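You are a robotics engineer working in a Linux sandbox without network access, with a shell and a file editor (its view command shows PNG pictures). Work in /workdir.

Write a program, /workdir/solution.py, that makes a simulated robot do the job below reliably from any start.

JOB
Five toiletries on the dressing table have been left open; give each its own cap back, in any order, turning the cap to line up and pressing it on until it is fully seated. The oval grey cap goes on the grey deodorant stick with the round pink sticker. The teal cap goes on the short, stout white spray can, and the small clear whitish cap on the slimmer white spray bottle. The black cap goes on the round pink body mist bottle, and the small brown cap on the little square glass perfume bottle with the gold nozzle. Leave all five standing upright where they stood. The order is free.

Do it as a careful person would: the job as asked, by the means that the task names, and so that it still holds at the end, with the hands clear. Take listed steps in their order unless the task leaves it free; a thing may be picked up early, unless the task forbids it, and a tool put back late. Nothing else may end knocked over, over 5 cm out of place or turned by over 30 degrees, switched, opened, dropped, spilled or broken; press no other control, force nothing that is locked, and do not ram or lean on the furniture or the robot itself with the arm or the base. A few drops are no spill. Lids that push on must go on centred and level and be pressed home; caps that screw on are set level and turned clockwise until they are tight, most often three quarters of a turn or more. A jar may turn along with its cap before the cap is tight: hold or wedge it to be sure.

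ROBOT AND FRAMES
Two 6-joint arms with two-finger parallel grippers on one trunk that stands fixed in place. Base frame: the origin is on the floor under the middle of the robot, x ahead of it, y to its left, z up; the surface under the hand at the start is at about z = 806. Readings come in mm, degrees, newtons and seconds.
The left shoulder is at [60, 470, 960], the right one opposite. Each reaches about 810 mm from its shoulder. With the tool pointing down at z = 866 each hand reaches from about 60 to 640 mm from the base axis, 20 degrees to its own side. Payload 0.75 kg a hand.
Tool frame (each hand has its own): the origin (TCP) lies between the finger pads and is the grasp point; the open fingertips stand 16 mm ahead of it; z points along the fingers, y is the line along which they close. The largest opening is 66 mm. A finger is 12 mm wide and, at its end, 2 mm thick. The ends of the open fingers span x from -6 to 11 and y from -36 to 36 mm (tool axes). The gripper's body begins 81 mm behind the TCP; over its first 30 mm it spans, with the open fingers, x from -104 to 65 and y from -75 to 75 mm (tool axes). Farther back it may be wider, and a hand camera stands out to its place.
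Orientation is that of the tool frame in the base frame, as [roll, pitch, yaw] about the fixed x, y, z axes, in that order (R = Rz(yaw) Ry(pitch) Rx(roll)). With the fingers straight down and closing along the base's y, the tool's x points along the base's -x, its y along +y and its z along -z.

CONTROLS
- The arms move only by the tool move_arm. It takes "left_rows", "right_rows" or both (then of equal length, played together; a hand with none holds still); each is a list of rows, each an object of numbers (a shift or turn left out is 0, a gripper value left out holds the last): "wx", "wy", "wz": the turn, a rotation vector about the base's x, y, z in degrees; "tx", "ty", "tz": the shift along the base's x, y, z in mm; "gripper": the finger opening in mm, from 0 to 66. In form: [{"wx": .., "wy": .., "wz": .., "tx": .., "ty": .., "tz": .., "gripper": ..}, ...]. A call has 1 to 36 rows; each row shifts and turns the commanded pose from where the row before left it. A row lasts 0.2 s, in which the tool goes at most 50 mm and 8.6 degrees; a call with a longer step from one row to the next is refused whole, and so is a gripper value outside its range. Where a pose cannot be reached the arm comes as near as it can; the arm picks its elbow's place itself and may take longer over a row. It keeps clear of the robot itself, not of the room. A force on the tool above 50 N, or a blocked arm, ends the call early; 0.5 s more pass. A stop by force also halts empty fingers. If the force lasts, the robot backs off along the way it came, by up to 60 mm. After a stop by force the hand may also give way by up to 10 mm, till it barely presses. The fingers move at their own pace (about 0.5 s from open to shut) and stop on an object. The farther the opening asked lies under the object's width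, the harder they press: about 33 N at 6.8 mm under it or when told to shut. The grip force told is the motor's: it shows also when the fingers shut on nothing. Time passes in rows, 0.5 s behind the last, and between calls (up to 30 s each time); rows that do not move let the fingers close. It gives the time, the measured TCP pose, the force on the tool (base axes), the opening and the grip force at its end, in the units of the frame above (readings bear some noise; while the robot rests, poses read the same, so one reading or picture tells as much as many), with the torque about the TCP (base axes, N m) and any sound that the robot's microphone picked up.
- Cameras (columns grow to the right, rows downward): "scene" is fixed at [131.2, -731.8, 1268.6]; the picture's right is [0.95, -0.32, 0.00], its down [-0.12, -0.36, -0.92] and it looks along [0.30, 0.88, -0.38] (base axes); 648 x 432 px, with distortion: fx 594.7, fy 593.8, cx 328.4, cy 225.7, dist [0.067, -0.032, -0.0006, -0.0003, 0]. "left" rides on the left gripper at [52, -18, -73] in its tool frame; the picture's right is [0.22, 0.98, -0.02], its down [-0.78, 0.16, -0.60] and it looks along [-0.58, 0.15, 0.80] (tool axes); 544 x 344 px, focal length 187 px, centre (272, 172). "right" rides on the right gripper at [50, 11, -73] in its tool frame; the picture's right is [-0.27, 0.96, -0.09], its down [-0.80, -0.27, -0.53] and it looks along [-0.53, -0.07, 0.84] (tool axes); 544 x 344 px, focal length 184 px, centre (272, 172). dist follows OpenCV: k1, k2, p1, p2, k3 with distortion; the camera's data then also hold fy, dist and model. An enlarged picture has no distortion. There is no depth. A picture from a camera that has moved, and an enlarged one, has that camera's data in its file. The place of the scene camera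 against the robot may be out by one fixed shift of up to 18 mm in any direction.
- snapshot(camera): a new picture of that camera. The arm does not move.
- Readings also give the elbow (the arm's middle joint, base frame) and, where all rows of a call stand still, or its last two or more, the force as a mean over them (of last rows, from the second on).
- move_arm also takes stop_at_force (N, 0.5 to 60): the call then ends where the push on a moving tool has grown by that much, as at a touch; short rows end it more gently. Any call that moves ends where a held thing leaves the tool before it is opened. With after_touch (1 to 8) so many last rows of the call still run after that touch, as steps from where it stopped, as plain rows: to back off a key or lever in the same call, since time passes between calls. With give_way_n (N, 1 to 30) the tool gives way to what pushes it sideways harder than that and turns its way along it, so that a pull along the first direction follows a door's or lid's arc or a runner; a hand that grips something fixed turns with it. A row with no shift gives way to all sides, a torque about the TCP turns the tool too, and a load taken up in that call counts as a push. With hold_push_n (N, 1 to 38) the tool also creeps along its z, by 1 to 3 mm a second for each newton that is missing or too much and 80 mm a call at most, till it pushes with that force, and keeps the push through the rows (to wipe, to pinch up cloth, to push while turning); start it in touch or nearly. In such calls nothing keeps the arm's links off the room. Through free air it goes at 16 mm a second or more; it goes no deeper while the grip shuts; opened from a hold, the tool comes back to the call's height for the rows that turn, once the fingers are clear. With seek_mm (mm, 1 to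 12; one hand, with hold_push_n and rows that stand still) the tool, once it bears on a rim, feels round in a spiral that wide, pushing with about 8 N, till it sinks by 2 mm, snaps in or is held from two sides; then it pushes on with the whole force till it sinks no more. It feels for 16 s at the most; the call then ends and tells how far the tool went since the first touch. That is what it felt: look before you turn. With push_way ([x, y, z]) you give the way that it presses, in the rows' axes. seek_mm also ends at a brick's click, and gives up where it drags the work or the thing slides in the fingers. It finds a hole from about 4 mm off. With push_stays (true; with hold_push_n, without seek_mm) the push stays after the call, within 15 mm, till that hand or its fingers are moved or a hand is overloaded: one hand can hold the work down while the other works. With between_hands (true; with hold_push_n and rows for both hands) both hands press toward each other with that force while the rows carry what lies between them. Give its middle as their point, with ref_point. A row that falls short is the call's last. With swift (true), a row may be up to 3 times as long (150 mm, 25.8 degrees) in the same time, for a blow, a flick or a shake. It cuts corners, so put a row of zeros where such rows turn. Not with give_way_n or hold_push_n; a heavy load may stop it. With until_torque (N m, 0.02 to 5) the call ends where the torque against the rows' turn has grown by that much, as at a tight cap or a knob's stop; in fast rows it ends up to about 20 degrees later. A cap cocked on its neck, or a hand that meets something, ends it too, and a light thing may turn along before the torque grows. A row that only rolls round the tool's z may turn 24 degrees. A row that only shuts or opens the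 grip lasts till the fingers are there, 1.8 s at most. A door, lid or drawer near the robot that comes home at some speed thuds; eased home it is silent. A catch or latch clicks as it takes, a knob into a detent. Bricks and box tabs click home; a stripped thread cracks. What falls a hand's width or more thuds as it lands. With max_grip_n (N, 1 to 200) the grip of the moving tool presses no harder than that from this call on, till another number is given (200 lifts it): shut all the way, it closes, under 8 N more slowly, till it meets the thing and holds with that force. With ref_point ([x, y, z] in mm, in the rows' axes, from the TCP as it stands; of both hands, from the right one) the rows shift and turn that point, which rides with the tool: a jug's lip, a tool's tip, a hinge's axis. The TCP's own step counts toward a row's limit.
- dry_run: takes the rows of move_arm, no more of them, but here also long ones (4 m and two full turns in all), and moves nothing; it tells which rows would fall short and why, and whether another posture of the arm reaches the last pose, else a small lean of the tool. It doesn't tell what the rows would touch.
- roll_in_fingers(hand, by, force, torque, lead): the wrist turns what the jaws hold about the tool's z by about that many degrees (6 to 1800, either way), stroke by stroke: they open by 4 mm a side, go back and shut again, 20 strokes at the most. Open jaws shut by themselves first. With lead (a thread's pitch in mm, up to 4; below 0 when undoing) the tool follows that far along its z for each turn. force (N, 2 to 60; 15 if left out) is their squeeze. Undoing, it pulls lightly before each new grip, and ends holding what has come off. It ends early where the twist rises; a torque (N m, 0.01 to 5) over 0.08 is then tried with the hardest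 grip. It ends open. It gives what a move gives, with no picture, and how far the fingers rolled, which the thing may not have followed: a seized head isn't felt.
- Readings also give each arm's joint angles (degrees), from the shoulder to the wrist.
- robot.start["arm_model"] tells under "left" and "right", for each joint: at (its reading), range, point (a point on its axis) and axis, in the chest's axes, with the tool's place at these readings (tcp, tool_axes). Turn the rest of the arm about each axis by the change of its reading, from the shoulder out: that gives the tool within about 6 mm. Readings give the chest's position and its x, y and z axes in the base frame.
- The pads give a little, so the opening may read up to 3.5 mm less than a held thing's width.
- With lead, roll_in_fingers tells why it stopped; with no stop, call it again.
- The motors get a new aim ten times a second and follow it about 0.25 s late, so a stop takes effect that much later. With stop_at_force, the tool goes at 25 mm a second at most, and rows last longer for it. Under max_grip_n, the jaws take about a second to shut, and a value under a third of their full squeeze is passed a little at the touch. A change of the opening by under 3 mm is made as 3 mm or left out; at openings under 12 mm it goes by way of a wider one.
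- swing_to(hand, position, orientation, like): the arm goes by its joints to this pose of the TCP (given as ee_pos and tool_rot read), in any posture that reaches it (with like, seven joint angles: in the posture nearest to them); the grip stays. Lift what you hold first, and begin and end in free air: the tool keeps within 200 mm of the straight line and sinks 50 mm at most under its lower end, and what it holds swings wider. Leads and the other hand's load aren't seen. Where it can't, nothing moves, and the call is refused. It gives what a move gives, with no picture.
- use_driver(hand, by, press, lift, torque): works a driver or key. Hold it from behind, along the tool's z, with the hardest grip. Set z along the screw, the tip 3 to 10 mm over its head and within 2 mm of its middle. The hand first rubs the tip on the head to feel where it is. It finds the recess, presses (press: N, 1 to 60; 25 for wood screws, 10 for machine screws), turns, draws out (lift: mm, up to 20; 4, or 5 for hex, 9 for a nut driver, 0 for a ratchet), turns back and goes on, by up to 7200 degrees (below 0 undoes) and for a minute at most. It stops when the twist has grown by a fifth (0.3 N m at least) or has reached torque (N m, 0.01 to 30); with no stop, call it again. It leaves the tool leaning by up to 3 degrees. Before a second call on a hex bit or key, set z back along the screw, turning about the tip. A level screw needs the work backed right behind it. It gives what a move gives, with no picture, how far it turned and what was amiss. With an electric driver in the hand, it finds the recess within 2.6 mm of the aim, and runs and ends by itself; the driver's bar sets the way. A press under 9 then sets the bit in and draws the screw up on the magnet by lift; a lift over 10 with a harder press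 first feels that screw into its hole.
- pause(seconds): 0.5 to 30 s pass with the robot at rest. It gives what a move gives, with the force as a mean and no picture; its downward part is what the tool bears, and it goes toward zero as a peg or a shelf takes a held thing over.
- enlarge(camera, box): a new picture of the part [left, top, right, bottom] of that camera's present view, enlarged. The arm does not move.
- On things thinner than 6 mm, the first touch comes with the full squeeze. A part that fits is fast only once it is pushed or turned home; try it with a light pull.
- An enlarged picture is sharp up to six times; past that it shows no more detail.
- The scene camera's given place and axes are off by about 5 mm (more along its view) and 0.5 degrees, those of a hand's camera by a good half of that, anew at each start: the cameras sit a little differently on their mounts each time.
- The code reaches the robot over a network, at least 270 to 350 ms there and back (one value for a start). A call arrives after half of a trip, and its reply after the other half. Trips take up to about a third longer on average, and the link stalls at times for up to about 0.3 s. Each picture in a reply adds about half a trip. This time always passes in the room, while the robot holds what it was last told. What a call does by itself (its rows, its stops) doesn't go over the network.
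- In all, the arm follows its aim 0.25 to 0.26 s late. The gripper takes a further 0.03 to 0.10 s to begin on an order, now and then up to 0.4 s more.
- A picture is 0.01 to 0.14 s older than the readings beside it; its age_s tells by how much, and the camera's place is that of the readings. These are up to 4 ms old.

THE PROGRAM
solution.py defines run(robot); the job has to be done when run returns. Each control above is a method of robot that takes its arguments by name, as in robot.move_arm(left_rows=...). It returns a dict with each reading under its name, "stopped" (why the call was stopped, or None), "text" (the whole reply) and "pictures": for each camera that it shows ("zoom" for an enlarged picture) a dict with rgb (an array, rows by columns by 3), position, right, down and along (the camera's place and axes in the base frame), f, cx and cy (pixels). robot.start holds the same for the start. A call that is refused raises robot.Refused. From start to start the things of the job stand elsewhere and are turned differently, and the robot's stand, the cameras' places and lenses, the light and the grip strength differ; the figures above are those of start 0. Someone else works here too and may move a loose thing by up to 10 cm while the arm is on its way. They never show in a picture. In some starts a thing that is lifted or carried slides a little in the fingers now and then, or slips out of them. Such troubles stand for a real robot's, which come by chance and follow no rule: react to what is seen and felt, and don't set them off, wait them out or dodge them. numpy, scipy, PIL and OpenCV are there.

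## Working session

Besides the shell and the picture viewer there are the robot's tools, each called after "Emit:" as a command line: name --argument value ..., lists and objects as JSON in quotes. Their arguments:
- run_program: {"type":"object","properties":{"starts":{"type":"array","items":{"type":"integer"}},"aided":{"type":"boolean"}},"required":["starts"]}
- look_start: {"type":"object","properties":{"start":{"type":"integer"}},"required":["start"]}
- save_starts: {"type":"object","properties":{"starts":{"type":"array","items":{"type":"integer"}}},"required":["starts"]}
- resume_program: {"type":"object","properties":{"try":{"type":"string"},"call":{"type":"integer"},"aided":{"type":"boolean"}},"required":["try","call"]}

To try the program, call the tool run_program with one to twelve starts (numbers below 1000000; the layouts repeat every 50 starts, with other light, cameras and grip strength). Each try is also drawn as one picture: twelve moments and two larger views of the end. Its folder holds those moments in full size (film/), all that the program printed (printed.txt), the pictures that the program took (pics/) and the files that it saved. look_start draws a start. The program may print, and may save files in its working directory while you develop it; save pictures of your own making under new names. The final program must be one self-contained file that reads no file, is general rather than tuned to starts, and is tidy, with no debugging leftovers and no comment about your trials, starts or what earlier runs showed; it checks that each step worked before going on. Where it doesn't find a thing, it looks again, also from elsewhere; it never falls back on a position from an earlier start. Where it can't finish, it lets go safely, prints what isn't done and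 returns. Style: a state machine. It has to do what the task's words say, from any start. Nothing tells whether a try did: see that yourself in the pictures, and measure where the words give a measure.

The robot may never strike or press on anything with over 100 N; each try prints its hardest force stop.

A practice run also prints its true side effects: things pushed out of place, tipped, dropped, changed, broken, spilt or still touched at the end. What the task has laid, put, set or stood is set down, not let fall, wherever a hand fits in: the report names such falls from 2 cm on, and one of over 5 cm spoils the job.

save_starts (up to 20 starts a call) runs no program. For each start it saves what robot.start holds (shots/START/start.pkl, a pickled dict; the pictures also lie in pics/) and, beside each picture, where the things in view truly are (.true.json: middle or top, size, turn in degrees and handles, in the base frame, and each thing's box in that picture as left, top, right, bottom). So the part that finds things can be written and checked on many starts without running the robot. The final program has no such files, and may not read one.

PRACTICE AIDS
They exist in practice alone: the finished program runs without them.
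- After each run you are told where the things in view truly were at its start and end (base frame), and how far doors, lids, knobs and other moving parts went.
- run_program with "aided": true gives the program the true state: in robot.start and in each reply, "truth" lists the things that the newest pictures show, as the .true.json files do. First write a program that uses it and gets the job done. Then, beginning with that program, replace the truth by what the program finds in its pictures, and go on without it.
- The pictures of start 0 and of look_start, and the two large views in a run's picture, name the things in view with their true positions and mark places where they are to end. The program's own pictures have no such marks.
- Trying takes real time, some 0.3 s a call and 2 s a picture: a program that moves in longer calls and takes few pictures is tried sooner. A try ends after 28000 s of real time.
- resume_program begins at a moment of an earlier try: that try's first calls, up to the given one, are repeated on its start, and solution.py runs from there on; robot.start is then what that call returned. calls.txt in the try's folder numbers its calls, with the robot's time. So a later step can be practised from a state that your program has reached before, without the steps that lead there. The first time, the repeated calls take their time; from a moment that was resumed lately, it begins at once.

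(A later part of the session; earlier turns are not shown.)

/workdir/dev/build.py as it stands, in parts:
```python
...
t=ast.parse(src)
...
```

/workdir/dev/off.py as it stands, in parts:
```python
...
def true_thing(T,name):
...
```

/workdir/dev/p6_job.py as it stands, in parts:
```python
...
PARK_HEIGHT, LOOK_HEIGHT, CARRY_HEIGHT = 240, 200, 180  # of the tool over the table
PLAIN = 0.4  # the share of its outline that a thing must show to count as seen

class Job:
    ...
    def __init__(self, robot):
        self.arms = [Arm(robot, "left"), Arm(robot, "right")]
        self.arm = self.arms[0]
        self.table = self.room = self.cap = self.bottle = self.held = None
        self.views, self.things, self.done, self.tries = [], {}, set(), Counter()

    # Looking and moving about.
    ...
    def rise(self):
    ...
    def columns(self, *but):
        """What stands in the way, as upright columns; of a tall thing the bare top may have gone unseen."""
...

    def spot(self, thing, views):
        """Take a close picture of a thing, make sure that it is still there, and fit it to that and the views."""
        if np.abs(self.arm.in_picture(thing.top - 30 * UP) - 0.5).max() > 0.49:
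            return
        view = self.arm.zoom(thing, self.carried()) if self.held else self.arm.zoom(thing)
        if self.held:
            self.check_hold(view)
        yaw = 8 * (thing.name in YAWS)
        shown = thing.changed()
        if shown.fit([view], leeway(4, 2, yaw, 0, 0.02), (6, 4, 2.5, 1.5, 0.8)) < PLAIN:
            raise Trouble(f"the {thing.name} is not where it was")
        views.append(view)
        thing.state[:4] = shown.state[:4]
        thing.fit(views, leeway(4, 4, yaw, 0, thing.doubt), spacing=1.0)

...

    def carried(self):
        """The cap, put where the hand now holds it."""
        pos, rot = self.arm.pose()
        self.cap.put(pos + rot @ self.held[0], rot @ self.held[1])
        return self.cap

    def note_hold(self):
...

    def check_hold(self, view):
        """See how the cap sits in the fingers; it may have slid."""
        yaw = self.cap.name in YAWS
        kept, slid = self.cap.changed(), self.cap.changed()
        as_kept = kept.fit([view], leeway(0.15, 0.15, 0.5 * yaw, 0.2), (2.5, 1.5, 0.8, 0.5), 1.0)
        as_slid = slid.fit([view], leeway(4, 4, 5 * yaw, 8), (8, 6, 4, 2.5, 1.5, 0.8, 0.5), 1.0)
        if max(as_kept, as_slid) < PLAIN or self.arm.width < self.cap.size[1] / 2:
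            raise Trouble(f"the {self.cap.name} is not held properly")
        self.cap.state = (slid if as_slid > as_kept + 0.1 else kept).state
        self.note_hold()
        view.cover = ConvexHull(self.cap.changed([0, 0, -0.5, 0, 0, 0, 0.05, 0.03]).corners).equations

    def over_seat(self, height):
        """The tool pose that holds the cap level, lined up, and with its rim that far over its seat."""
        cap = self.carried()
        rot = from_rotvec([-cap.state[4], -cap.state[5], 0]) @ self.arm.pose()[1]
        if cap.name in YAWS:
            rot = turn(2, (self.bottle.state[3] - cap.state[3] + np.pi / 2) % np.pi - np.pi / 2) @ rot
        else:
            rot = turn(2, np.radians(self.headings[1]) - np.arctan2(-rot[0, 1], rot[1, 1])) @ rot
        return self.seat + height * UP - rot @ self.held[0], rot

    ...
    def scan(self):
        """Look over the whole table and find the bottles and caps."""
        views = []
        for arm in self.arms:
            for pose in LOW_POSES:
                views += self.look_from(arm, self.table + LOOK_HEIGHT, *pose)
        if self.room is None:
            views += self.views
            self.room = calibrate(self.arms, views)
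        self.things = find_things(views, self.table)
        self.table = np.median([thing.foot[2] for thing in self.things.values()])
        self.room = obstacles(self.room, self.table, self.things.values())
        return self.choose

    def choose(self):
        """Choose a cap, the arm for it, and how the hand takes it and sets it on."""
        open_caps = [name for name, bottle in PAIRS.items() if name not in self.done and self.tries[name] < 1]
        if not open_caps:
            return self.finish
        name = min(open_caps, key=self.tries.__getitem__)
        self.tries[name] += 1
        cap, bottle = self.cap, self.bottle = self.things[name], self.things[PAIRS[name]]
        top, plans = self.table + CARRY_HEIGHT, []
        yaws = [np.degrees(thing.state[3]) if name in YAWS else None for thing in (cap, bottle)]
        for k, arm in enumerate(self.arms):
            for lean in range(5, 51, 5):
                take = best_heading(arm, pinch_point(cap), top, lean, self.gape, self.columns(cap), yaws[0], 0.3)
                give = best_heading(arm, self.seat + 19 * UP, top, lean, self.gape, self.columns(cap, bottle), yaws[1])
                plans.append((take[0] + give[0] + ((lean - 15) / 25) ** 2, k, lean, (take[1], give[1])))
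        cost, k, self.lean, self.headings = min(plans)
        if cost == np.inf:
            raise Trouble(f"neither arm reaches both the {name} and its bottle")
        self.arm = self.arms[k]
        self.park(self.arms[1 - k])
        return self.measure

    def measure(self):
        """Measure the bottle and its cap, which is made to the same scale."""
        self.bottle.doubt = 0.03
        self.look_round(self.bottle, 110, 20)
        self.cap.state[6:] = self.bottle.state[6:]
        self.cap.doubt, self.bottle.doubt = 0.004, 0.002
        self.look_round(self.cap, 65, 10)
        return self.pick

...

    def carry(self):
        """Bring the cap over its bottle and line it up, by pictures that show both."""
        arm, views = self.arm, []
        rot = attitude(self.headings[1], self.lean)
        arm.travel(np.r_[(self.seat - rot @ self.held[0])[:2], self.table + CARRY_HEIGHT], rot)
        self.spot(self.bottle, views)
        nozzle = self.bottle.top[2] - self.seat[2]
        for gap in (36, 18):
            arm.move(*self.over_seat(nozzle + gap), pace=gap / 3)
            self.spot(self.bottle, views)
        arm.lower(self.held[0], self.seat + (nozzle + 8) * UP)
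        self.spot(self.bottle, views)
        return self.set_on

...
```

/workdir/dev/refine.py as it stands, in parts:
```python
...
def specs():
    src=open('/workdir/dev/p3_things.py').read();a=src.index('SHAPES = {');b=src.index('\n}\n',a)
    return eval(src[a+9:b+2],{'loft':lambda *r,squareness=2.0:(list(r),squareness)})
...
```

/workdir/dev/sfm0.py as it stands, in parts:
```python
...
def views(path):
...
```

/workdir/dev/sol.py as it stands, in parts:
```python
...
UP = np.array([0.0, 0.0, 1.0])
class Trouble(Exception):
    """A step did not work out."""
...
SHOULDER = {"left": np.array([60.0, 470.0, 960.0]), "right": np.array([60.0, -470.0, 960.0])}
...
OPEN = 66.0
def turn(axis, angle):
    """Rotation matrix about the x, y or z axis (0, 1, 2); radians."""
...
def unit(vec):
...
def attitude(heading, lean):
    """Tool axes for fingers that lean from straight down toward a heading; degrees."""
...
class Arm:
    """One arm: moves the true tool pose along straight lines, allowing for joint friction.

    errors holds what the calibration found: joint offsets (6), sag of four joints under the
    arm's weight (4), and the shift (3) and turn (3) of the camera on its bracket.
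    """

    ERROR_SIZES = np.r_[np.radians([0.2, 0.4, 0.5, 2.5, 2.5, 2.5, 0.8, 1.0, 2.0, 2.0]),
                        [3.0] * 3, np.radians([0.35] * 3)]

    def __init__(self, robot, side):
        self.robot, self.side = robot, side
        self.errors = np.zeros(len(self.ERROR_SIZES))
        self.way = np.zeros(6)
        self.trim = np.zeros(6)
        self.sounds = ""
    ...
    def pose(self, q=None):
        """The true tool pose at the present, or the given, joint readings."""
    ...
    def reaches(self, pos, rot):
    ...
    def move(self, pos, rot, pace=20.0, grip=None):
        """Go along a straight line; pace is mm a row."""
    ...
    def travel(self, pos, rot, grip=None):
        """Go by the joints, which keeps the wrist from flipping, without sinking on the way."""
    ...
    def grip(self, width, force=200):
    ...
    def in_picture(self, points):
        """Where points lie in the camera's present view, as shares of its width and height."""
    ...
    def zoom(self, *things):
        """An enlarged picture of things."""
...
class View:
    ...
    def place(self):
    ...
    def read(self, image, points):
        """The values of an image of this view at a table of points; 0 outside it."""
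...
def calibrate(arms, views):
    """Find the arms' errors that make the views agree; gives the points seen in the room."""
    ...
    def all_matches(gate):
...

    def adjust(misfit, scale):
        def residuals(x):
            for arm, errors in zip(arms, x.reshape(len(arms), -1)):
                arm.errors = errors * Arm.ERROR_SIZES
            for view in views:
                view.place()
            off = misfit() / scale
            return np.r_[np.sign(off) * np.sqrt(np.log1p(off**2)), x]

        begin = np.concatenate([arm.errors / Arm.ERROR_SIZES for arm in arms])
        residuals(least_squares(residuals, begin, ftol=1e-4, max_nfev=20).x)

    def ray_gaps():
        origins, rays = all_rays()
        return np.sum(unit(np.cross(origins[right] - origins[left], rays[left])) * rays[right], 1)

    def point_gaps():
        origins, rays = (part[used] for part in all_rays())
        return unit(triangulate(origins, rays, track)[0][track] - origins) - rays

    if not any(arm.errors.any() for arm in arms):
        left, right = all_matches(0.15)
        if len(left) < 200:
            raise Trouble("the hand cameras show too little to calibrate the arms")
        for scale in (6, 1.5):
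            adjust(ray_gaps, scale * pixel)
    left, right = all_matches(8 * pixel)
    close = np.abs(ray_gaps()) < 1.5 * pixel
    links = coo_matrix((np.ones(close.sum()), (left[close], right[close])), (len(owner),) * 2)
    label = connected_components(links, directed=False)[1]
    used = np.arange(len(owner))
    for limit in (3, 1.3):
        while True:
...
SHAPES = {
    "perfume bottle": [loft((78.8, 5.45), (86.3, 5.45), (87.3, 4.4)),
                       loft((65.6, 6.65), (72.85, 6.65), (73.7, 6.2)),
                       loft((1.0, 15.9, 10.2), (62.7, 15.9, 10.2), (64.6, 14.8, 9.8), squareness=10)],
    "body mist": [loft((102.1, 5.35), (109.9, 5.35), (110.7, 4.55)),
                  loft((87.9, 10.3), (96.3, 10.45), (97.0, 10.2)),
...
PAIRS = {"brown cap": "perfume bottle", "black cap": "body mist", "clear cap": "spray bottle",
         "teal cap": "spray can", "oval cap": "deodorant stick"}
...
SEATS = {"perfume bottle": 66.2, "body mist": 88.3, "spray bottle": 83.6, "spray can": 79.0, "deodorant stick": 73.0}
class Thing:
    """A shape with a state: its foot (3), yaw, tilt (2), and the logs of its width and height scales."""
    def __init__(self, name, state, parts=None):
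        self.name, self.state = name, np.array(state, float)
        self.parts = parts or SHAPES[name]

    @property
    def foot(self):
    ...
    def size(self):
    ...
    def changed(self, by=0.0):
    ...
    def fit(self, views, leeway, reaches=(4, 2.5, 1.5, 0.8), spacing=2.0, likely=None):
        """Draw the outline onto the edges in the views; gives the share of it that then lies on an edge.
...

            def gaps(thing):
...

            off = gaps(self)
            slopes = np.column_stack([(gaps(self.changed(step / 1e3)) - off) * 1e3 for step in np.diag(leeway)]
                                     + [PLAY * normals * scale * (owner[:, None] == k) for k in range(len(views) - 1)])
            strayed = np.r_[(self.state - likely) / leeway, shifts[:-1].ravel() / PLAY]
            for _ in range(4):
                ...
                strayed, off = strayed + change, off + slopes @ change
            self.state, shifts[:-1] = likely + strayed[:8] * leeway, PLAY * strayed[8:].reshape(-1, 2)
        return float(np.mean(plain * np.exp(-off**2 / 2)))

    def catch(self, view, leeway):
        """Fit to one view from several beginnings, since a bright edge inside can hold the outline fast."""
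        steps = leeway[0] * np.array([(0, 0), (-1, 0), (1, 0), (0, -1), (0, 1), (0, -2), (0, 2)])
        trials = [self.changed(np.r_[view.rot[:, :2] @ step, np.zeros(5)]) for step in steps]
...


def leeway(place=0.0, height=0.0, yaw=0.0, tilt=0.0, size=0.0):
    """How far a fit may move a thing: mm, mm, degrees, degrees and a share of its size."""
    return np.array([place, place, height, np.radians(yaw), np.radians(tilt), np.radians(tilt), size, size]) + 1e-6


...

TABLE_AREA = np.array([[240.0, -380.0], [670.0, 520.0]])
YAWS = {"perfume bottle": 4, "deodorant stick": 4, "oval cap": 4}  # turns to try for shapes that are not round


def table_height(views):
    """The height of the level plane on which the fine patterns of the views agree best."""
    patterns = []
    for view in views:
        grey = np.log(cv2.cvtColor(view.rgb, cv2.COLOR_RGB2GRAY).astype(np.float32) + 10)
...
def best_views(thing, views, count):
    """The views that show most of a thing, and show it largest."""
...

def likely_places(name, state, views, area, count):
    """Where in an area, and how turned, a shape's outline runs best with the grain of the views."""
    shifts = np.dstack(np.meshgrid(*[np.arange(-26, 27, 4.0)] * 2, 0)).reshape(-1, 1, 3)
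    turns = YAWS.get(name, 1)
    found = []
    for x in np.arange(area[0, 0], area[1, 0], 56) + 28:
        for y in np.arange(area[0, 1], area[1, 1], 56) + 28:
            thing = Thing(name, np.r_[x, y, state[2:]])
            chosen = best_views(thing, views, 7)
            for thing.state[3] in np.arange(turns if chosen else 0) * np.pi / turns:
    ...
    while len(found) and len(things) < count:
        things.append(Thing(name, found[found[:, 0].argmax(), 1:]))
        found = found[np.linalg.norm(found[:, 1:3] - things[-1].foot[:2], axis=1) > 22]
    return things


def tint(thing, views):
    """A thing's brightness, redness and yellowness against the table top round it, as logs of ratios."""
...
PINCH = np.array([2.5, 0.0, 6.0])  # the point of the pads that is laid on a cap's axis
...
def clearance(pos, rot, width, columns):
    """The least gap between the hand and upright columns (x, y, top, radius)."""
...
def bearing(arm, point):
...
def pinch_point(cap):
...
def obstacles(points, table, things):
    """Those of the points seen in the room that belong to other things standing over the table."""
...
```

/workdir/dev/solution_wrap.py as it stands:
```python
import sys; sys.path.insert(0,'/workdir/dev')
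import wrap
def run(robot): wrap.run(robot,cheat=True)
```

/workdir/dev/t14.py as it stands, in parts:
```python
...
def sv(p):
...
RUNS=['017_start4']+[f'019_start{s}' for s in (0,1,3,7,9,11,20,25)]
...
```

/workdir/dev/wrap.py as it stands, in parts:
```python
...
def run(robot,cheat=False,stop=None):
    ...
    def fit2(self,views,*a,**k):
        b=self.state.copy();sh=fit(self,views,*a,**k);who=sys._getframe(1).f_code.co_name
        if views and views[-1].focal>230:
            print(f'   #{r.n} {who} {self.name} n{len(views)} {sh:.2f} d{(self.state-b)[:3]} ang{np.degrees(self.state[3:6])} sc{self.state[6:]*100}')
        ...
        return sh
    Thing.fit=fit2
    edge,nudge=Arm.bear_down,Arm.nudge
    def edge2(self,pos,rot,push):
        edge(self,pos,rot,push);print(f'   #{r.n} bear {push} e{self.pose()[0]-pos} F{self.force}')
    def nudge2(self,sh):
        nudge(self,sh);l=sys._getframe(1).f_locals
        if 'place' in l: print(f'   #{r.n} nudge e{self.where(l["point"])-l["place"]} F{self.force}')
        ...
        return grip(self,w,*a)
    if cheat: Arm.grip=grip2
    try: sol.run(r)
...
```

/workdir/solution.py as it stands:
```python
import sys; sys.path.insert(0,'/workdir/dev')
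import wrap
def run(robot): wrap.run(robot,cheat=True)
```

```bash
cd /workdir/dev; python3 - <<'E'
import re
def sub(f,a,b):
    s=open(f).read();assert s.count(a)==1,(f,a,s.count(a));open(f,'w').write(s.replace(a,b))
sub('p1_arm.py','np.radians([0.2, 0.4, 0.5, 2.5','np.radians([1.0, 0.4, 0.4, 2.5')
sub('p2_view.py','''    def adjust(misfit, scale):
        def residuals(x):
            for arm, errors in zip(arms, x.reshape(len(arms), -1)):
                arm.errors = errors * Arm.ERROR_SIZES
            for view in views:
                view.place()
            off''','''    def assume(x):
        for arm, errors in zip(arms, x.reshape(len(arms), -1)):
            arm.errors = errors * Arm.ERROR_SIZES
        for view in views:
            view.place()

    def adjust(misfit, scale):
        def residuals(x):
            assume(x)
            off''')
sub('p2_view.py','        residuals(least_squares(','        assume(least_squares(')
sub('p2_view.py','''    if not any(arm.errors.any() for arm in arms):
        left, right = all_matches(0.15)
        if len(left) < 200:
            raise Trouble("the hand cameras show too little to calibrate the arms")
        for scale in (6, 1.5):
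            adjust(ray_gaps, scale * pixel)
''','''    assume(np.zeros(len(arms) * len(Arm.ERROR_SIZES)))
    left, right = all_matches(0.15)
    if len(left) < 200:
        raise Trouble("the hand cameras show too little to calibrate the arms")
    for scale in (6, 1.5):
        adjust(ray_gaps, scale * pixel)
''')
sub('p3_things.py','for step in np.diag(leeway)]','for step in leeway]')
sub('p3_things.py','np.r_[(self.state - likely) / leeway, shifts','np.r_[np.linalg.solve(leeway, self.state - likely), shifts')
sub('p3_things.py','likely + strayed[:8] * leeway,','likely + strayed[:8] @ leeway,')
sub('p3_things.py','steps = leeway[0] * np','steps = leeway[0, 0] * np')
sub('p3_things.py','return np.array([place, place, height, np.radians(yaw), np.radians(tilt), np.radians(tilt), size, size]) + 1e-6',
 'return np.diag(np.r_[place, place, height, np.radians([yaw, tilt, tilt]), size, size] + 1e-6)')
sub('p3_things.py','''        self.parts = parts or SHAPES[name]
''','''        self.parts = parts or SHAPES[name]
        self.views = []
''')
s=open('p3_things.py').read().rstrip()+'''


def capped(cap):
    """The shape of a cap's bottle with the cap on it."""
    return [SHAPES[cap][-1] + SEATS[PAIRS[cap]] * UP, SHAPES[PAIRS[cap]][-1]]


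'''
open('p3_things.py','w').write(s)
sub('p4_find.py','''def likely_places(name, state, views, area, count):
    """Where in an area, and how turned, a shape's outline runs best with the grain of the views."""''','''def likely_places(model, views, count=16):
    """Where on the table, and how turned, a thing's outline runs best with the grain of the views."""''')
sub('p4_find.py','''    turns = YAWS.get(name, 1)
    found = []
    for x in np.arange(area[0, 0], area[1, 0], 56) + 28:
        for y in np.arange(area[0, 1], area[1, 1], 56) + 28:
            thing = Thing(name, np.r_[x, y, state[2:]])
''','''    turns = YAWS.get(model.name, 1)
    found = []
    for x in np.arange(*TABLE_AREA[0], 56) + 28:
        for y in np.arange(*TABLE_AREA[1], 56) + 28:
            thing = Thing(model.name, np.r_[x, y, model.state[2:]], model.parts)
''')
sub('p4_find.py','things.append(Thing(name, found[found[:, 0].argmax(), 1:]))','things.append(Thing(model.name, found[found[:, 0].argmax(), 1:], model.parts))')
sub('p4_find.py','TABLE_AREA = np.array([[240.0, -380.0], [670.0, 520.0]])','TABLE_AREA = (225, 670), (-400, 550)  # in x and in y')
sub('p4_find.py','''that are not round
''','''that are not round
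TINTS = {"perfume bottle": (-0.27, 0.16, 0.06), "brown cap": (-0.7, 0.35, 0.24),
         "body mist": (-0.4, 0.5, -0.21), "black cap": (-1.35, 0.04, -0.04),
         "spray bottle": (0.12, 0.01, -0.01), "clear cap": (0.32, 0.02, -0.04),
         "spray can": (0.26, 0.02, -0.04), "teal cap": (-0.25, -0.88, 0.01),
         "deodorant stick": (0.1, 0.04, -0.015), "oval cap": (0.18, 0.045, -0.015)}
''')
s=open('p4_find.py').read().rstrip()+'''


def off_colour(thing, views):
    """How unlike its own colour a thing looks: about 1 is usual, and over 10 it is something else."""
    usual = np.array(TINTS[thing.name])
    spread = np.array([0.25, 0.05, 0.05]) + np.array([0, 0.12, 0.1]) * abs(usual[1])
    return np.sum(((tint(thing, views) - usual) / spread) ** 2)


def find_things(models, views):
    """Find things by shape and colour; each place goes to the thing that fits it best."""
    rated, things = [], {}
    for model in models:
        free = leeway(5, 3, 30 * (model.name in YAWS), 0, 0.05 if model.name in PAIRS else 0.025)
        for thing in likely_places(model, views):
            near = best_views(thing, views, 8)
            if off_colour(thing, near) < 30:
                share = thing.fit(near, free, (5, 4, 2.5, 2, 1.5, 0.8))
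                stretch = np.sum(np.linalg.solve(free, thing.state - model.state)[6:] ** 2)
                rated.append((share - 0.02 * off_colour(thing, near) - 0.005 * stretch, thing))
    for score, thing in sorted(rated, key=lambda pair: -pair[0]):
        taken = any(np.linalg.norm(thing.foot - other.foot) < 20 for other in things.values())
        if score > 0.22 and not taken:
            things.setdefault(thing.name, thing)
    return things


'''
open('p4_find.py','w').write(s)
E
python3 build.py
cat > t15.py <<'E'
from t14 import *
import sol
cap=[]
def srt(l,key): l=sorted(l,key=key);cap[:]=l;return l
sol.sorted=srt
for p in sys.argv[1:]:
    p=RUNS[int(p)] if p.isdigit() else p
    V,z,T=sv(p);F={};o=[];t0=time.time()
    for ms in (lambda:[Thing(c,[0,0,z,0,0,0,0,0]) for c in PAIRS],lambda:[Thing(b,np.r_[0,0,z,0,0,0,F[c].state[6:]]) for c,b in PAIRS.items()]):
        ms=ms();f=find_things(ms,V);F.update(f)
        for m in ms:
            n=m.name;th=f.get(n);tt=true_thing(T,n)
            if not th: o.append(n[:9]+' MISSING');continue
            s=[s for s,t in cap if t is th][0];s2=max([s for s,t in cap if t.name==n and all(np.linalg.norm(t.foot-u.foot)>20 for u in f.values())]+[0])
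            dy=np.degrees((th.state[3]-tt.state[3]+np.pi/2)%np.pi-np.pi/2)*(n in YAWS)
            o.append(f'{n[:3]+n[6]} {s*100:.0f}/{s2*100:.0f}'+(' WRONG' if np.linalg.norm(th.foot-tt.foot)>14 else '')+(f' yaw{dy:.0f}' if abs(dy)>6 else ''))
    print(p[4:],f'{time.time()-t0:.0f}s',*o,sep='|')
E
(OMP_NUM_THREADS=1 python3 t15.py 0 2 5 8 > o1.txt &  OMP_NUM_THREADS=1 python3 t15.py 1 3 4 6 7 > o2.txt; wait); cat o1.txt o2.txt
```

```text
NAME? top self
unused catch
unused capped
start4|22s|broc 74/12|blac 78/3|clec 52/24|teaa 73/0|ovaa 79/29|pere 48/24|bodi 63/1|sprb 57/28|sprc 60/19|deoa 45/25
start1|23s|broc 77/1|blac 78/17|clec 49/27|teaa 66/0|ovaa 61/34|pere 45/20|bodi 66/0|sprb 59/26|sprc 61/25|deoa 53/29
start9|24s|broc 76/0|blac 78/7|clec 55/24|teaa 63/0|ovaa 75/32|pere 49/24|bodi 57/0|sprb 59/30|sprc 66/21|deoa 53/26
start25|23s|broc 81/1|blac 76/12|clec 35/21|teaa 72/0|ovaa 86/40|pere 47/29|bodi 53/2|sprb 36/27|sprc 43/22|deoa 67/23
start0|23s|broc 83/11|blac 82/13|clec 45/22|teaa 67/0|ovaa 72/30|pere 39/26|bodi 65/3|sprb 58/26|sprc 60/29|deoa 69/27
start3|22s|broc 84/0|blac 84/14|clec 53/26|teaa 69/0|ovaa 83/41|pere 51/28|bodi 62/8|sprb 59/34|sprc 72/24|deoa 75/26
start7|24s|broc 75/4|blac 82/20|clec 39/26|teaa 64/0|ovaa 76/31|pere 52/21|bodi 62/2|sprb 56/26|sprc 62/25|deoa 68/27
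start11|22s|broc 86/1|blac 80/8|clec 49/26|teaa 75/0|ovaa 81/48|pere 40/21|bodi 58/0|sprb 65/23|sprc 69/24|deoa 76/27
start20|25s|broc 78/13|blac 79/21|clec 43/24|teaa 69/0|ovaa 81/31|pere 35/28|bodi 65/6|sprb 60/35|sprc 64/27|deoa 70/26
```

```bash
cd /workdir/dev; sed -i 's/spread = np.array(\[0.25, 0.05, 0.05\])/spread = np.array([0.25, 0.04, 0.04])/' p4_find.py; python3 - <<'E'
def sub(f,a,b):
    s=open(f).read();assert s.count(a)==1,(f,a,s.count(a));open(f,'w').write(s.replace(a,b))
def between(f,a,b,new):
    s=open(f).read();i=s.index(a);j=s.index(b,i);open(f,'w').write(s[:i]+new+s[j:])
f='p6_job.py'
sub(f,'''        self.views, self.things, self.done, self.tries = [], {}, set(), Counter()
''','''        self.lean = self.headings = self.home = None
        self.views, self.things, self.tries = [], {}, Counter()
        self.on, self.done = set(), set()  # caps that lie on their bottles, and those that have snapped home
''')
between(f,'    def spot(','    def carried(','''    def spot(self, thing, doubt=0.003):
        """Take a close picture of a thing, make sure that it is still there, and fit it to all its pictures."""
        if np.abs(self.arm.in_picture(thing.top - 30 * UP) - 0.5).max() > 0.49:
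            return
        view = self.arm.zoom(thing, self.carried()) if self.held else self.arm.zoom(thing)
        if self.held:
            self.check_hold(view)
        yaw = 8 * (thing.name in YAWS)
        if thing.catch(view, leeway(2, 1.5, yaw, 0, doubt)) < PLAIN:
            raise Trouble(f"the {thing.name} is not where it was")
        thing.views.append(view)
        thing.fit(thing.views, leeway(4, 4, yaw, 0, doubt), (2, 1.5, 1, 0.6), 1.0, np.r_[thing.state[:6], self.scales])

    def look_round(self, thing, back, lean, doubt):
        """Measure a thing from three sides."""
        thing.views = []
        for sway, far in ((-40, 1), (0, 1.7), (40, 1)):
            heading = bearing(self.arm, thing.foot) / 2 + sway
            pos = np.r_[thing.foot[:2], self.table + CARRY_HEIGHT] - back * far * turn(2, np.radians(heading))[:, 0]
            pos, rot = np.maximum(pos, [260, -330, 0]), attitude(heading, lean * far)
            for _ in range(20):
                if self.arm.reaches(pos, rot) and clearance(pos, rot, OPEN, self.columns()) > 25:
                    self.arm.travel(pos, rot, OPEN)
                    self.spot(thing, doubt)
                    break
                pos[:2] += 5 * unit(SHOULDER[self.arm.side][:2] - pos[:2])

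''')
between(f,'    def check_hold(','    def over_seat(','''    def check_hold(self, view):
        """See how the cap sits in the fingers; it may have slid or turned between the pads."""
        kept, slid, across = self.cap.changed(), self.cap.changed(), unit(view.tool[1][:2, 1])
        tight = leeway(0.15, 0.15, 0.5 * (self.cap.name in YAWS), 0.2)
        loose = tight + leeway(3, 3)
        loose[:2, :2] -= 3 * np.outer(across, across)
        loose[4:6, 4:6] += np.radians(5) * np.outer(across, across)
        as_kept = kept.fit([view], tight, (1.5, 1, 0.6), 1.0)
        as_slid = slid.fit([view], loose, (6, 4, 2.5, 1.5, 1, 0.6), 1.0)
        if max(as_kept, as_slid) < PLAIN or self.arm.width < self.cap.size[1] / 2:
            raise Trouble(f"the {self.cap.name} is not held properly")
        self.cap.state = (slid if as_slid > as_kept + 0.2 else kept).state
        self.note_hold()
        view.cover = ConvexHull(self.cap.changed([0, 0, -0.5, 0, 0, 0, 0.05, 0.03]).corners).equations

''')
between(f,'        if self.room is None:','    def choose(','''        if self.room is None:
            views += self.views
            self.room = calibrate(self.arms, views)
        usual = Thing("teal cap", np.r_[self.table * UP, np.zeros(5)])
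        caps = find_things([Thing(name, usual.state) for name in PAIRS if name not in self.on], views)
        bottles = [Thing(bottle, np.r_[usual.state[:6], caps.get(name, self.things.get(bottle, usual)).state[6:]],
                         capped(name) if name in self.on else None) for name, bottle in PAIRS.items()]
        self.things = caps | find_things(bottles, views)
        self.table = np.median([thing.foot[2] for thing in (usual, *self.things.values())])
        self.room = obstacles(self.room, self.table, self.things.values())
        return self.choose

''')
between(f,'        self.bottle.doubt = 0.03','    def carry(','''        self.scales = self.bottle.state[6:]
        self.look_round(self.bottle, 110, 20, 0.03)
        self.scales = self.cap.state[6:] = self.bottle.state[6:]
        self.look_round(self.cap, 65, 10, 0.005)
        return self.pick

    def pick(self):
        arm, cap = self.arm, self.cap
        heading = self.headings[0]
        for height in (CARRY_HEIGHT - 25, 45, 12, 0):
            if cap.name in YAWS:
                heading += (np.degrees(cap.state[3]) - heading + 90) % 180 - 90
            rot = attitude(heading, self.lean)
            pos = pinch_point(cap) + height * UP - rot @ PINCH
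            if height < 50:
                arm.move(pos, rot, pace=5 + height / 3)
            else:
                arm.travel(pos, rot, self.gape)
            self.spot(cap, 0.005)
        self.home, self.scales = cap.foot.copy(), cap.state[6:]
        self.note_hold()
        arm.grip(0, GRIP_FORCE)
        self.held[0][1] *= 0.5
        self.carried().fit([arm.zoom(cap)], leeway(1.0, 0.1, 3 * (cap.name in YAWS)), spacing=1.0)
        self.note_hold()
        self.rise()
        return self.carry

''')
s=open(f).read().replace('arm, views = self.arm, []','arm = self.arm').replace('self.spot(self.bottle, views)','self.spot(self.bottle)')
s=s.replace('PLAIN = 0.4 ','GRIP_FORCE = 10  # newtons; the caps are thin and give in a hard grip\nPLAIN = 0.3 ')
s=s.replace('''        self.held = None
        arm.move(arm.pose()[0] + 45''','''        self.held = None
        self.on.add(self.cap.name)
        arm.move(arm.pose()[0] + 45''')
open(f,'w').write(s)
# wrapper
sub('wrap.py',"        if views and views[-1].focal>230:","        if views and views[-1].focal>230 and who not in('catch','<listcomp>'):")
sub('wrap.py',"    Thing.fit=fit2\n","""    Thing.fit=fit2
    catch=Thing.catch
    def catch2(self,*a):
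        b=self.state.copy();sh=catch(self,*a);print(f'   #{r.n} catch {self.name} {sh:.2f} d{(self.state-b)[:3]}');return sh
    Thing.catch=catch2
""")
sub('wrap.py',"    if cheat: Arm.grip=grip2","    if T: Arm.grip=grip2")
E
cat > ed.py <<'E'
def sub(f,a,b):
    s=open(f).read();assert s.count(a)==1,(f,a,s.count(a));open(f,'w').write(s.replace(a,b))
def between(f,a,b,new):
    s=open(f).read();i=s.index(a);j=s.index(b,i);open(f,'w').write(s[:i]+new+s[j:])
E
python3 build.py; python3 --version; sed -i 's/cheat=True/cheat=False/' ../solution.py solution_wrap.py
```

```text
NAME? top self
Python 3.13.15
```

Emit:
run_program --starts '[0,2,5,6,8,10]' --aided true

```text
start 0: the program ran to its end; ended at 0 s after 0 calls; force stops 0; side effects: none; picture: runs/020_start0/film.png
truly, at the start (base frame, mm): deodorant stick middle [512.0, 294.0, 855.0], turned 144.0 degrees; dry shampoo can middle [467.0, 151.0, 851.0], turned 58.0 degrees; small face mist middle [366.0, 58.0, 853.0], turned 0.0 degrees; pink body mist middle [503.0, -70.0, 855.0], turned -138.0 degrees; square perfume bottle middle [490.0, -294.0, 845.0], turned 83.0 degrees; pink body mist cap middle [347.0, -113.0, 823.0], turned -64.0 degrees; small face mist spray button middle [366.0, 58.0, 908.0], slid to -0.0 (shut 0.0, open 4.0); square perfume bottle cap middle [324.0, -208.0, 821.0], turned -92.0 degrees; small face mist cap middle [347.0, -1.0, 821.0], turned -56.0 degrees; pink body mist spray button middle [503.0, -70.0, 912.0], slid to -0.0 (shut 0.0, open 4.0); square perfume bottle spray button middle [490.0, -294.0, 893.0], slid to -0.0 (shut 0.0, open 4.0); dry shampoo can cap middle [356.0, 121.0, 824.0], turned -59.0 degrees; roll-on cap middle [582.0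, -175.0, 893.0], turned -68.0 degrees; deodorant spray button middle [626.0, -127.0, 993.0], slid to -0.0 (shut 0.0, open 3.0); dry shampoo can spray button middle [467.0, 151.0, 905.0], slid to -0.0 (shut 0.0, open 4.0); roll-on deodorant middle [582.0, -175.0, 855.0], turned -68.0 degrees
truly, at the end (base frame, mm): deodorant stick middle [512.0, 294.0, 855.0], turned 144.0 degrees; dry shampoo can middle [467.0, 151.0, 851.0], turned 58.0 degrees; small face mist middle [366.0, 58.0, 853.0], turned 0.0 degrees; pink body mist middle [503.0, -70.0, 855.0], turned -138.0 degrees; square perfume bottle middle [490.0, -294.0, 845.0], turned 83.0 degrees; pink body mist cap middle [347.0, -113.0, 823.0], turned -64.0 degrees; small face mist spray button middle [366.0, 58.0, 908.0], slid to -0.0 (shut 0.0, open 4.0); square perfume bottle cap middle [324.0, -208.0, 821.0], turned -92.0 degrees; small face mist cap middle [347.0, -1.0, 821.0], turned -56.0 degrees; pink body mist spray button middle [503.0, -70.0, 912.0], slid to -0.0 (shut 0.0, open 4.0); square perfume bottle spray button middle [490.0, -294.0, 893.0], slid to -0.0 (shut 0.0, open 4.0); dry shampoo can cap middle [356.0, 121.0, 824.0], turned -59.0 degrees; roll-on cap middle [582.0, -175.0, 893.0], turned -68.0 degrees; deodorant spray button middle [626.0, -127.0, 993.0], slid to -0.0 (shut 0.0, open 3.0); dry shampoo can spray button middle [467.0, 151.0, 905.0], slid to -0.0 (shut 0.0, open 4.0); roll-on deodorant middle [582.0, -175.0, 855.0], turned -68.0 degrees
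truly, parts that move: small face mist spray button slides from 0 (shut) to 4 (open) mm: -0 at the start, -0 to -0 on the way, -0 at the end; pink body mist spray button slides from 0 (shut) to 4 (open) mm: -0 at the start, -0 to -0 on the way, -0 at the end; square perfume bottle spray button slides from 0 (shut) to 4 (open) mm: -0 at the start, -0 to -0 on the way, -0 at the end; deodorant spray button slides from 0 (shut) to 3 (open) mm: -0 at the start, -0 to -0 on the way, -0 at the end; dry shampoo can spray button slides from 0 (shut) to 4 (open) mm: -0 at the start, -0 to -0 on the way, -0 at the end
CRASH
done 0

start 2: the program ran to its end; ended at 0 s after 0 calls; force stops 0; side effects: none; picture: runs/020_start2/film.png
truly, at the start (base frame, mm): deodorant stick middle [470.0, 234.0, 842.0], turned -84.0 degrees; dry shampoo can middle [556.0, 12.0, 835.0], turned 13.0 degrees; small face mist middle [514.0, -170.0, 838.0], turned -74.0 degrees; pink body mist middle [398.0, -70.0, 840.0], turned -100.0 degrees; square perfume bottle middle [439.0, -228.0, 828.0], turned 73.0 degrees; dry shampoo can cap middle [352.0, 88.0, 809.0], turned -51.0 degrees; pink body mist spray button middle [398.0, -70.0, 897.0], slid to -0.0 (shut 0.0, open 4.0); deodorant stick cap middle [366.0, 170.0, 809.0], turned -80.0 degrees; small face mist cap middle [342.0, -32.0, 806.0], turned -77.0 degrees; dry shampoo can spray button middle [556.0, 12.0, 888.0], slid to -0.0 (shut 0.0, open 4.0); pink body mist cap middle [341.0, -137.0, 808.0], turned -52.0 degrees; green mousse can cap middle [634.0, 36.0, 1005.0], turned -117.0 degrees; square perfume bottle spray button middle [439.0, -228.0, 873.0], slid to -0.0 (shut 0.0, open 4.0); lilac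 liner brush middle [610.0, 199.0, 897.0], turned -179.0 degrees; square perfume bottle cap middle [322.0, -224.0, 806.0], turned -86.0 degrees; round perfume bottle cap middle [650.0, 171.0, 1009.0], turned -99.0 degrees
truly, at the end (base frame, mm): deodorant stick middle [470.0, 234.0, 842.0], turned -84.0 degrees; dry shampoo can middle [556.0, 12.0, 835.0], turned 13.0 degrees; small face mist middle [514.0, -170.0, 838.0], turned -74.0 degrees; pink body mist middle [398.0, -70.0, 840.0], turned -100.0 degrees; square perfume bottle middle [439.0, -228.0, 828.0], turned 73.0 degrees; dry shampoo can cap middle [352.0, 88.0, 809.0], turned -51.0 degrees; pink body mist spray button middle [398.0, -70.0, 897.0], slid to -0.0 (shut 0.0, open 4.0); deodorant stick cap middle [366.0, 170.0, 809.0], turned -80.0 degrees; small face mist cap middle [342.0, -32.0, 806.0], turned -77.0 degrees; dry shampoo can spray button middle [556.0, 12.0, 888.0], slid to -0.0 (shut 0.0, open 4.0); pink body mist cap middle [341.0, -137.0, 808.0], turned -52.0 degrees; green mousse can cap middle [634.0, 36.0, 1005.0], turned -117.0 degrees; square perfume bottle spray button middle [439.0, -228.0, 873.0], slid to -0.0 (shut 0.0, open 4.0); lilac liner brush middle [610.0, 199.0, 897.0], turned -179.0 degrees; square perfume bottle cap middle [322.0, -224.0, 806.0], turned -86.0 degrees; round perfume bottle cap middle [650.0, 171.0, 1009.0], turned -99.0 degrees
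truly, parts that move: pink body mist spray button slides from 0 (shut) to 4 (open) mm: -0 at the start, -0 to -0 on the way, -0 at the end; dry shampoo can spray button slides from 0 (shut) to 4 (open) mm: -0 at the start, -0 to -0 on the way, -0 at the end; square perfume bottle spray button slides from 0 (shut) to 4 (open) mm: -0 at the start, -0 to -0 on the way, -0 at the end
CRASH
done 0

start 5: the program ran to its end; ended at 0 s after 0 calls; force stops 0; side effects: none; picture: runs/020_start5/film.png
truly, at the start (base frame, mm): deodorant stick middle [555.0, 173.0, 835.0], turned -86.0 degrees; dry shampoo can middle [434.0, 196.0, 831.0], turned 124.0 degrees; small face mist middle [453.0, 66.0, 834.0], turned 58.0 degrees; pink body mist middle [453.0, -131.0, 836.0], turned -74.0 degrees; square perfume bottle middle [343.0, -257.0, 823.0], turned -165.0 degrees; dry shampoo can spray button middle [434.0, 196.0, 884.0], slid to -0.0 (shut 0.0, open 4.0); pink body mist spray button middle [453.0, -131.0, 893.0], slid to -0.0 (shut 0.0, open 4.0); square perfume bottle spray button middle [343.0, -257.0, 868.0], slid to -0.0 (shut 0.0, open 4.0); deodorant stick cap middle [352.0, 284.0, 804.0], turned -45.0 degrees; square perfume bottle cap middle [383.0, -148.0, 802.0], turned -86.0 degrees; round perfume bottle cap middle [646.0, 312.0, 1003.0], turned -82.0 degrees; pink body mist cap middle [390.0, -46.0, 804.0], turned -70.0 degrees; dry shampoo can cap middle [381.0, 170.0, 806.0], turned -62.0 degrees; lilac liner brush middle [607.0, 330.0, 894.0], turned -171.0 degrees; small face mist spray button middle [453.0, 66.0, 890.0], slid to -0.0 (shut 0.0, open 4.0); round perfume bottle middle [646.0, 312.0, 942.0], turned -82.0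 degrees
truly, at the end (base frame, mm): deodorant stick middle [555.0, 173.0, 835.0], turned -86.0 degrees; dry shampoo can middle [434.0, 196.0, 831.0], turned 124.0 degrees; small face mist middle [453.0, 66.0, 834.0], turned 58.0 degrees; pink body mist middle [453.0, -131.0, 836.0], turned -74.0 degrees; square perfume bottle middle [343.0, -257.0, 823.0], turned -165.0 degrees; dry shampoo can spray button middle [434.0, 196.0, 884.0], slid to -0.0 (shut 0.0, open 4.0); pink body mist spray button middle [453.0, -131.0, 893.0], slid to -0.0 (shut 0.0, open 4.0); square perfume bottle spray button middle [343.0, -257.0, 868.0], slid to -0.0 (shut 0.0, open 4.0); deodorant stick cap middle [352.0, 284.0, 804.0], turned -45.0 degrees; square perfume bottle cap middle [383.0, -148.0, 802.0], turned -86.0 degrees; round perfume bottle cap middle [646.0, 312.0, 1003.0], turned -82.0 degrees; pink body mist cap middle [390.0, -46.0, 804.0], turned -70.0 degrees; dry shampoo can cap middle [381.0, 170.0, 806.0], turned -62.0 degrees; lilac liner brush middle [607.0, 330.0, 894.0], turned -171.0 degrees; small face mist spray button middle [453.0, 66.0, 890.0], slid to -0.0 (shut 0.0, open 4.0); round perfume bottle middle [646.0, 312.0, 942.0], turned -82.0 degrees
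truly, parts that move: dry shampoo can spray button slides from 0 (shut) to 4 (open) mm: -0 at the start, -0 to -0 on the way, -0 at the end; pink body mist spray button slides from 0 (shut) to 4 (open) mm: -0 at the start, -0 to -0 on the way, -0 at the end; square perfume bottle spray button slides from 0 (shut) to 4 (open) mm: -0 at the start, -0 to -0 on the way, -0 at the end; small face mist spray button slides from 0 (shut) to 4 (open) mm: -0 at the start, -0 to -0 on the way, -0 at the end
CRASH
done 0

start 6: the program ran to its end; ended at 0 s after 0 calls; force stops 0; side effects: none; picture: runs/020_start6/film.png
truly, at the start (base frame, mm): deodorant stick middle [510.0, 263.0, 816.0], turned -148.0 degrees; dry shampoo can middle [410.0, 113.0, 812.0], turned 88.0 degrees; small face mist middle [507.0, 170.0, 814.0], turned 158.0 degrees; pink body mist middle [547.0, -190.0, 816.0], turned -131.0 degrees; square perfume bottle middle [480.0, -219.0, 805.0], turned 24.0 degrees; square perfume bottle cap middle [345.0, -142.0, 783.0], turned -94.0 degrees; pink body mist cap middle [376.0, -42.0, 785.0], turned -142.0 degrees; dry shampoo can spray button middle [410.0, 113.0, 866.0], slid to -0.0 (shut 0.0, open 4.0); square perfume bottle spray button middle [480.0, -219.0, 851.0], slid to -0.0 (shut 0.0, open 4.0); small face mist cap middle [370.0, 56.0, 783.0], turned -151.0 degrees; pink body mist spray button middle [547.0, -190.0, 872.0], slid to -0.0 (shut 0.0, open 4.0); roll-on cap middle [608.0, -127.0, 855.0], turned -145.0 degrees; setting spray cap middle [618.0, -282.0, 992.0], turned -137.0 degrees; dry shampoo can cap middle [380.0, 177.0, 787.0], turned -127.0 degrees; deodorant spray button middle [661.0, -102.0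, 952.0], slid to -0.0 (shut 0.0, open 3.0); small face mist spray button middle [507.0, 170.0, 868.0], slid to -0.0 (shut 0.0, open 4.0)
truly, at the end (base frame, mm): deodorant stick middle [510.0, 263.0, 816.0], turned -148.0 degrees; dry shampoo can middle [410.0, 113.0, 812.0], turned 88.0 degrees; small face mist middle [507.0, 170.0, 814.0], turned 158.0 degrees; pink body mist middle [547.0, -190.0, 816.0], turned -131.0 degrees; square perfume bottle middle [480.0, -219.0, 805.0], turned 24.0 degrees; square perfume bottle cap middle [345.0, -142.0, 783.0], turned -94.0 degrees; pink body mist cap middle [376.0, -42.0, 785.0], turned -142.0 degrees; dry shampoo can spray button middle [410.0, 113.0, 866.0], slid to -0.0 (shut 0.0, open 4.0); square perfume bottle spray button middle [480.0, -219.0, 851.0], slid to -0.0 (shut 0.0, open 4.0); small face mist cap middle [370.0, 56.0, 783.0], turned -151.0 degrees; pink body mist spray button middle [547.0, -190.0, 872.0], slid to -0.0 (shut 0.0, open 4.0); roll-on cap middle [608.0, -127.0, 855.0], turned -145.0 degrees; setting spray cap middle [618.0, -282.0, 992.0], turned -137.0 degrees; dry shampoo can cap middle [380.0, 177.0, 787.0], turned -127.0 degrees; deodorant spray button middle [661.0, -102.0, 952.0], slid to -0.0 (shut 0.0, open 3.0); small face mist spray button middle [507.0, 170.0, 868.0], slid to -0.0 (shut 0.0, open 4.0)
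truly, parts that move: dry shampoo can spray button slides from 0 (shut) to 4 (open) mm: -0 at the start, -0 to -0 on the way, -0 at the end; square perfume bottle spray button slides from 0 (shut) to 4 (open) mm: -0 at the start, -0 to -0 on the way, -0 at the end; pink body mist spray button slides from 0 (shut) to 4 (open) mm: -0 at the start, -0 to -0 on the way, -0 at the end; deodorant spray button slides from 0 (shut) to 3 (open) mm: -0 at the start, -0 to -0 on the way, -0 at the end; small face mist spray button slides from 0 (shut) to 4 (open) mm: -0 at the start, -0 to -0 on the way, -0 at the end
CRASH
done 0

start 8: the program ran to its end; ended at 0 s after 0 calls; force stops 0; side effects: none; picture: runs/020_start8/film.png
truly, at the start (base frame, mm): deodorant stick middle [411.0, 180.0, 845.0], turned -61.0 degrees; dry shampoo can middle [393.0, -11.0, 842.0], turned -75.0 degrees; small face mist middle [413.0, -107.0, 845.0], turned -1.0 degrees; pink body mist middle [397.0, -187.0, 847.0], turned 31.0 degrees; square perfume bottle middle [309.0, -286.0, 835.0], turned 126.0 degrees; pink body mist spray button middle [397.0, -187.0, 905.0], slid to -0.0 (shut 0.0, open 4.0); square perfume bottle spray button middle [309.0, -286.0, 880.0], slid to -0.0 (shut 0.0, open 4.0); small face mist spray button middle [413.0, -107.0, 901.0], slid to -0.0 (shut 0.0, open 4.0); dry shampoo can spray button middle [393.0, -11.0, 895.0], slid to -0.0 (shut 0.0, open 4.0); dry shampoo can cap middle [333.0, 124.0, 816.0], turned -48.0 degrees; square perfume bottle cap middle [327.0, -209.0, 813.0], turned -38.0 degrees; deodorant stick cap middle [347.0, 230.0, 814.0], turned -98.0 degrees; pink body mist cap middle [338.0, -104.0, 815.0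], turned -148.0 degrees; small face mist cap middle [321.0, -1.0, 813.0], turned -102.0 degrees; setting spray cap middle [589.0, -332.0, 1032.0], turned -95.0 degrees; setting spray middle [589.0, -332.0, 962.0], turned -95.0 degrees
truly, at the end (base frame, mm): deodorant stick middle [411.0, 180.0, 845.0], turned -61.0 degrees; dry shampoo can middle [393.0, -11.0, 842.0], turned -75.0 degrees; small face mist middle [413.0, -107.0, 845.0], turned -1.0 degrees; pink body mist middle [397.0, -187.0, 847.0], turned 31.0 degrees; square perfume bottle middle [309.0, -286.0, 835.0], turned 126.0 degrees; pink body mist spray button middle [397.0, -187.0, 905.0], slid to -0.0 (shut 0.0, open 4.0); square perfume bottle spray button middle [309.0, -286.0, 880.0], slid to -0.0 (shut 0.0, open 4.0); small face mist spray button middle [413.0, -107.0, 901.0], slid to -0.0 (shut 0.0, open 4.0); dry shampoo can spray button middle [393.0, -11.0, 895.0], slid to -0.0 (shut 0.0, open 4.0); dry shampoo can cap middle [333.0, 124.0, 816.0], turned -48.0 degrees; square perfume bottle cap middle [327.0, -209.0, 813.0], turned -38.0 degrees; deodorant stick cap middle [347.0, 230.0, 814.0], turned -98.0 degrees; pink body mist cap middle [338.0, -104.0, 815.0], turned -148.0 degrees; small face mist cap middle [321.0, -1.0, 813.0], turned -102.0 degrees; setting spray cap middle [589.0, -332.0, 1032.0], turned -95.0 degrees; setting spray middle [589.0, -332.0, 962.0], turned -95.0 degrees
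truly, parts that move: pink body mist spray button slides from 0 (shut) to 4 (open) mm: -0 at the start, -0 to -0 on the way, -0 at the end; square perfume bottle spray button slides from 0 (shut) to 4 (open) mm: -0 at the start, -0 to -0 on the way, -0 at the end; small face mist spray button slides from 0 (shut) to 4 (open) mm: -0 at the start, -0 to -0 on the way, -0 at the end; dry shampoo can spray button slides from 0 (shut) to 4 (open) mm: -0 at the start, -0 to -0 on the way, -0 at the end
CRASH
done 0

start 10: the program ran to its end; ended at 0 s after 0 calls; force stops 0; side effects: none; picture: runs/020_start10/film.png
truly, at the start (base frame, mm): deodorant stick middle [414.0, 241.0, 821.0], turned 51.0 degrees; dry shampoo can middle [506.0, 152.0, 816.0], turned -121.0 degrees; small face mist middle [537.0, 71.0, 818.0], turned 83.0 degrees; pink body mist middle [429.0, 14.0, 820.0], turned 116.0 degrees; square perfume bottle middle [565.0, -223.0, 808.0], turned -145.0 degrees; dry shampoo can spray button middle [506.0, 152.0, 868.0], slid to -0.0 (shut 0.0, open 4.0); pink body mist spray button middle [429.0, 14.0, 875.0], slid to -0.0 (shut 0.0, open 4.0); deodorant stick cap middle [343.0, 275.0, 790.0], turned -84.0 degrees; dry shampoo can cap middle [365.0, 175.0, 791.0], turned -26.0 degrees; round perfume bottle cap middle [622.0, 316.0, 985.0], turned -88.0 degrees; green mousse can cap middle [634.0, 183.0, 982.0], turned -120.0 degrees; lilac liner brush middle [577.0, 335.0, 878.0], turned -168.0 degrees; small face mist spray button middle [537.0, 71.0, 871.0], slid to -0.0 (shut 0.0, open 4.0); round perfume bottle middle [622.0, 316.0, 925.0], turned -88.0 degrees; pink body mist cap middle [385.0, -41.0, 789.0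], turned -123.0 degrees; square perfume bottle cap middle [371.0, -141.0, 787.0], turned -127.0 degrees
truly, at the end (base frame, mm): deodorant stick middle [414.0, 241.0, 821.0], turned 51.0 degrees; dry shampoo can middle [506.0, 152.0, 816.0], turned -121.0 degrees; small face mist middle [537.0, 71.0, 818.0], turned 83.0 degrees; pink body mist middle [429.0, 14.0, 820.0], turned 116.0 degrees; square perfume bottle middle [565.0, -223.0, 808.0], turned -145.0 degrees; dry shampoo can spray button middle [506.0, 152.0, 868.0], slid to -0.0 (shut 0.0, open 4.0); pink body mist spray button middle [429.0, 14.0, 875.0], slid to -0.0 (shut 0.0, open 4.0); deodorant stick cap middle [343.0, 275.0, 790.0], turned -84.0 degrees; dry shampoo can cap middle [365.0, 175.0, 791.0], turned -26.0 degrees; round perfume bottle cap middle [622.0, 316.0, 985.0], turned -88.0 degrees; green mousse can cap middle [634.0, 183.0, 982.0], turned -120.0 degrees; lilac liner brush middle [577.0, 335.0, 878.0], turned -168.0 degrees; small face mist spray button middle [537.0, 71.0, 871.0], slid to -0.0 (shut 0.0, open 4.0); round perfume bottle middle [622.0, 316.0, 925.0], turned -88.0 degrees; pink body mist cap middle [385.0, -41.0, 789.0], turned -123.0 degrees; square perfume bottle cap middle [371.0, -141.0, 787.0], turned -127.0 degrees
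truly, parts that move: dry shampoo can spray button slides from 0 (shut) to 4 (open) mm: -0 at the start, -0 to -0 on the way, -0 at the end; pink body mist spray button slides from 0 (shut) to 4 (open) mm: -0 at the start, -0 to -0 on the way, -0 at the end; small face mist spray button slides from 0 (shut) to 4 (open) mm: -0 at the start, -0 to -0 on the way, -0 at the end
CRASH
done 0
```

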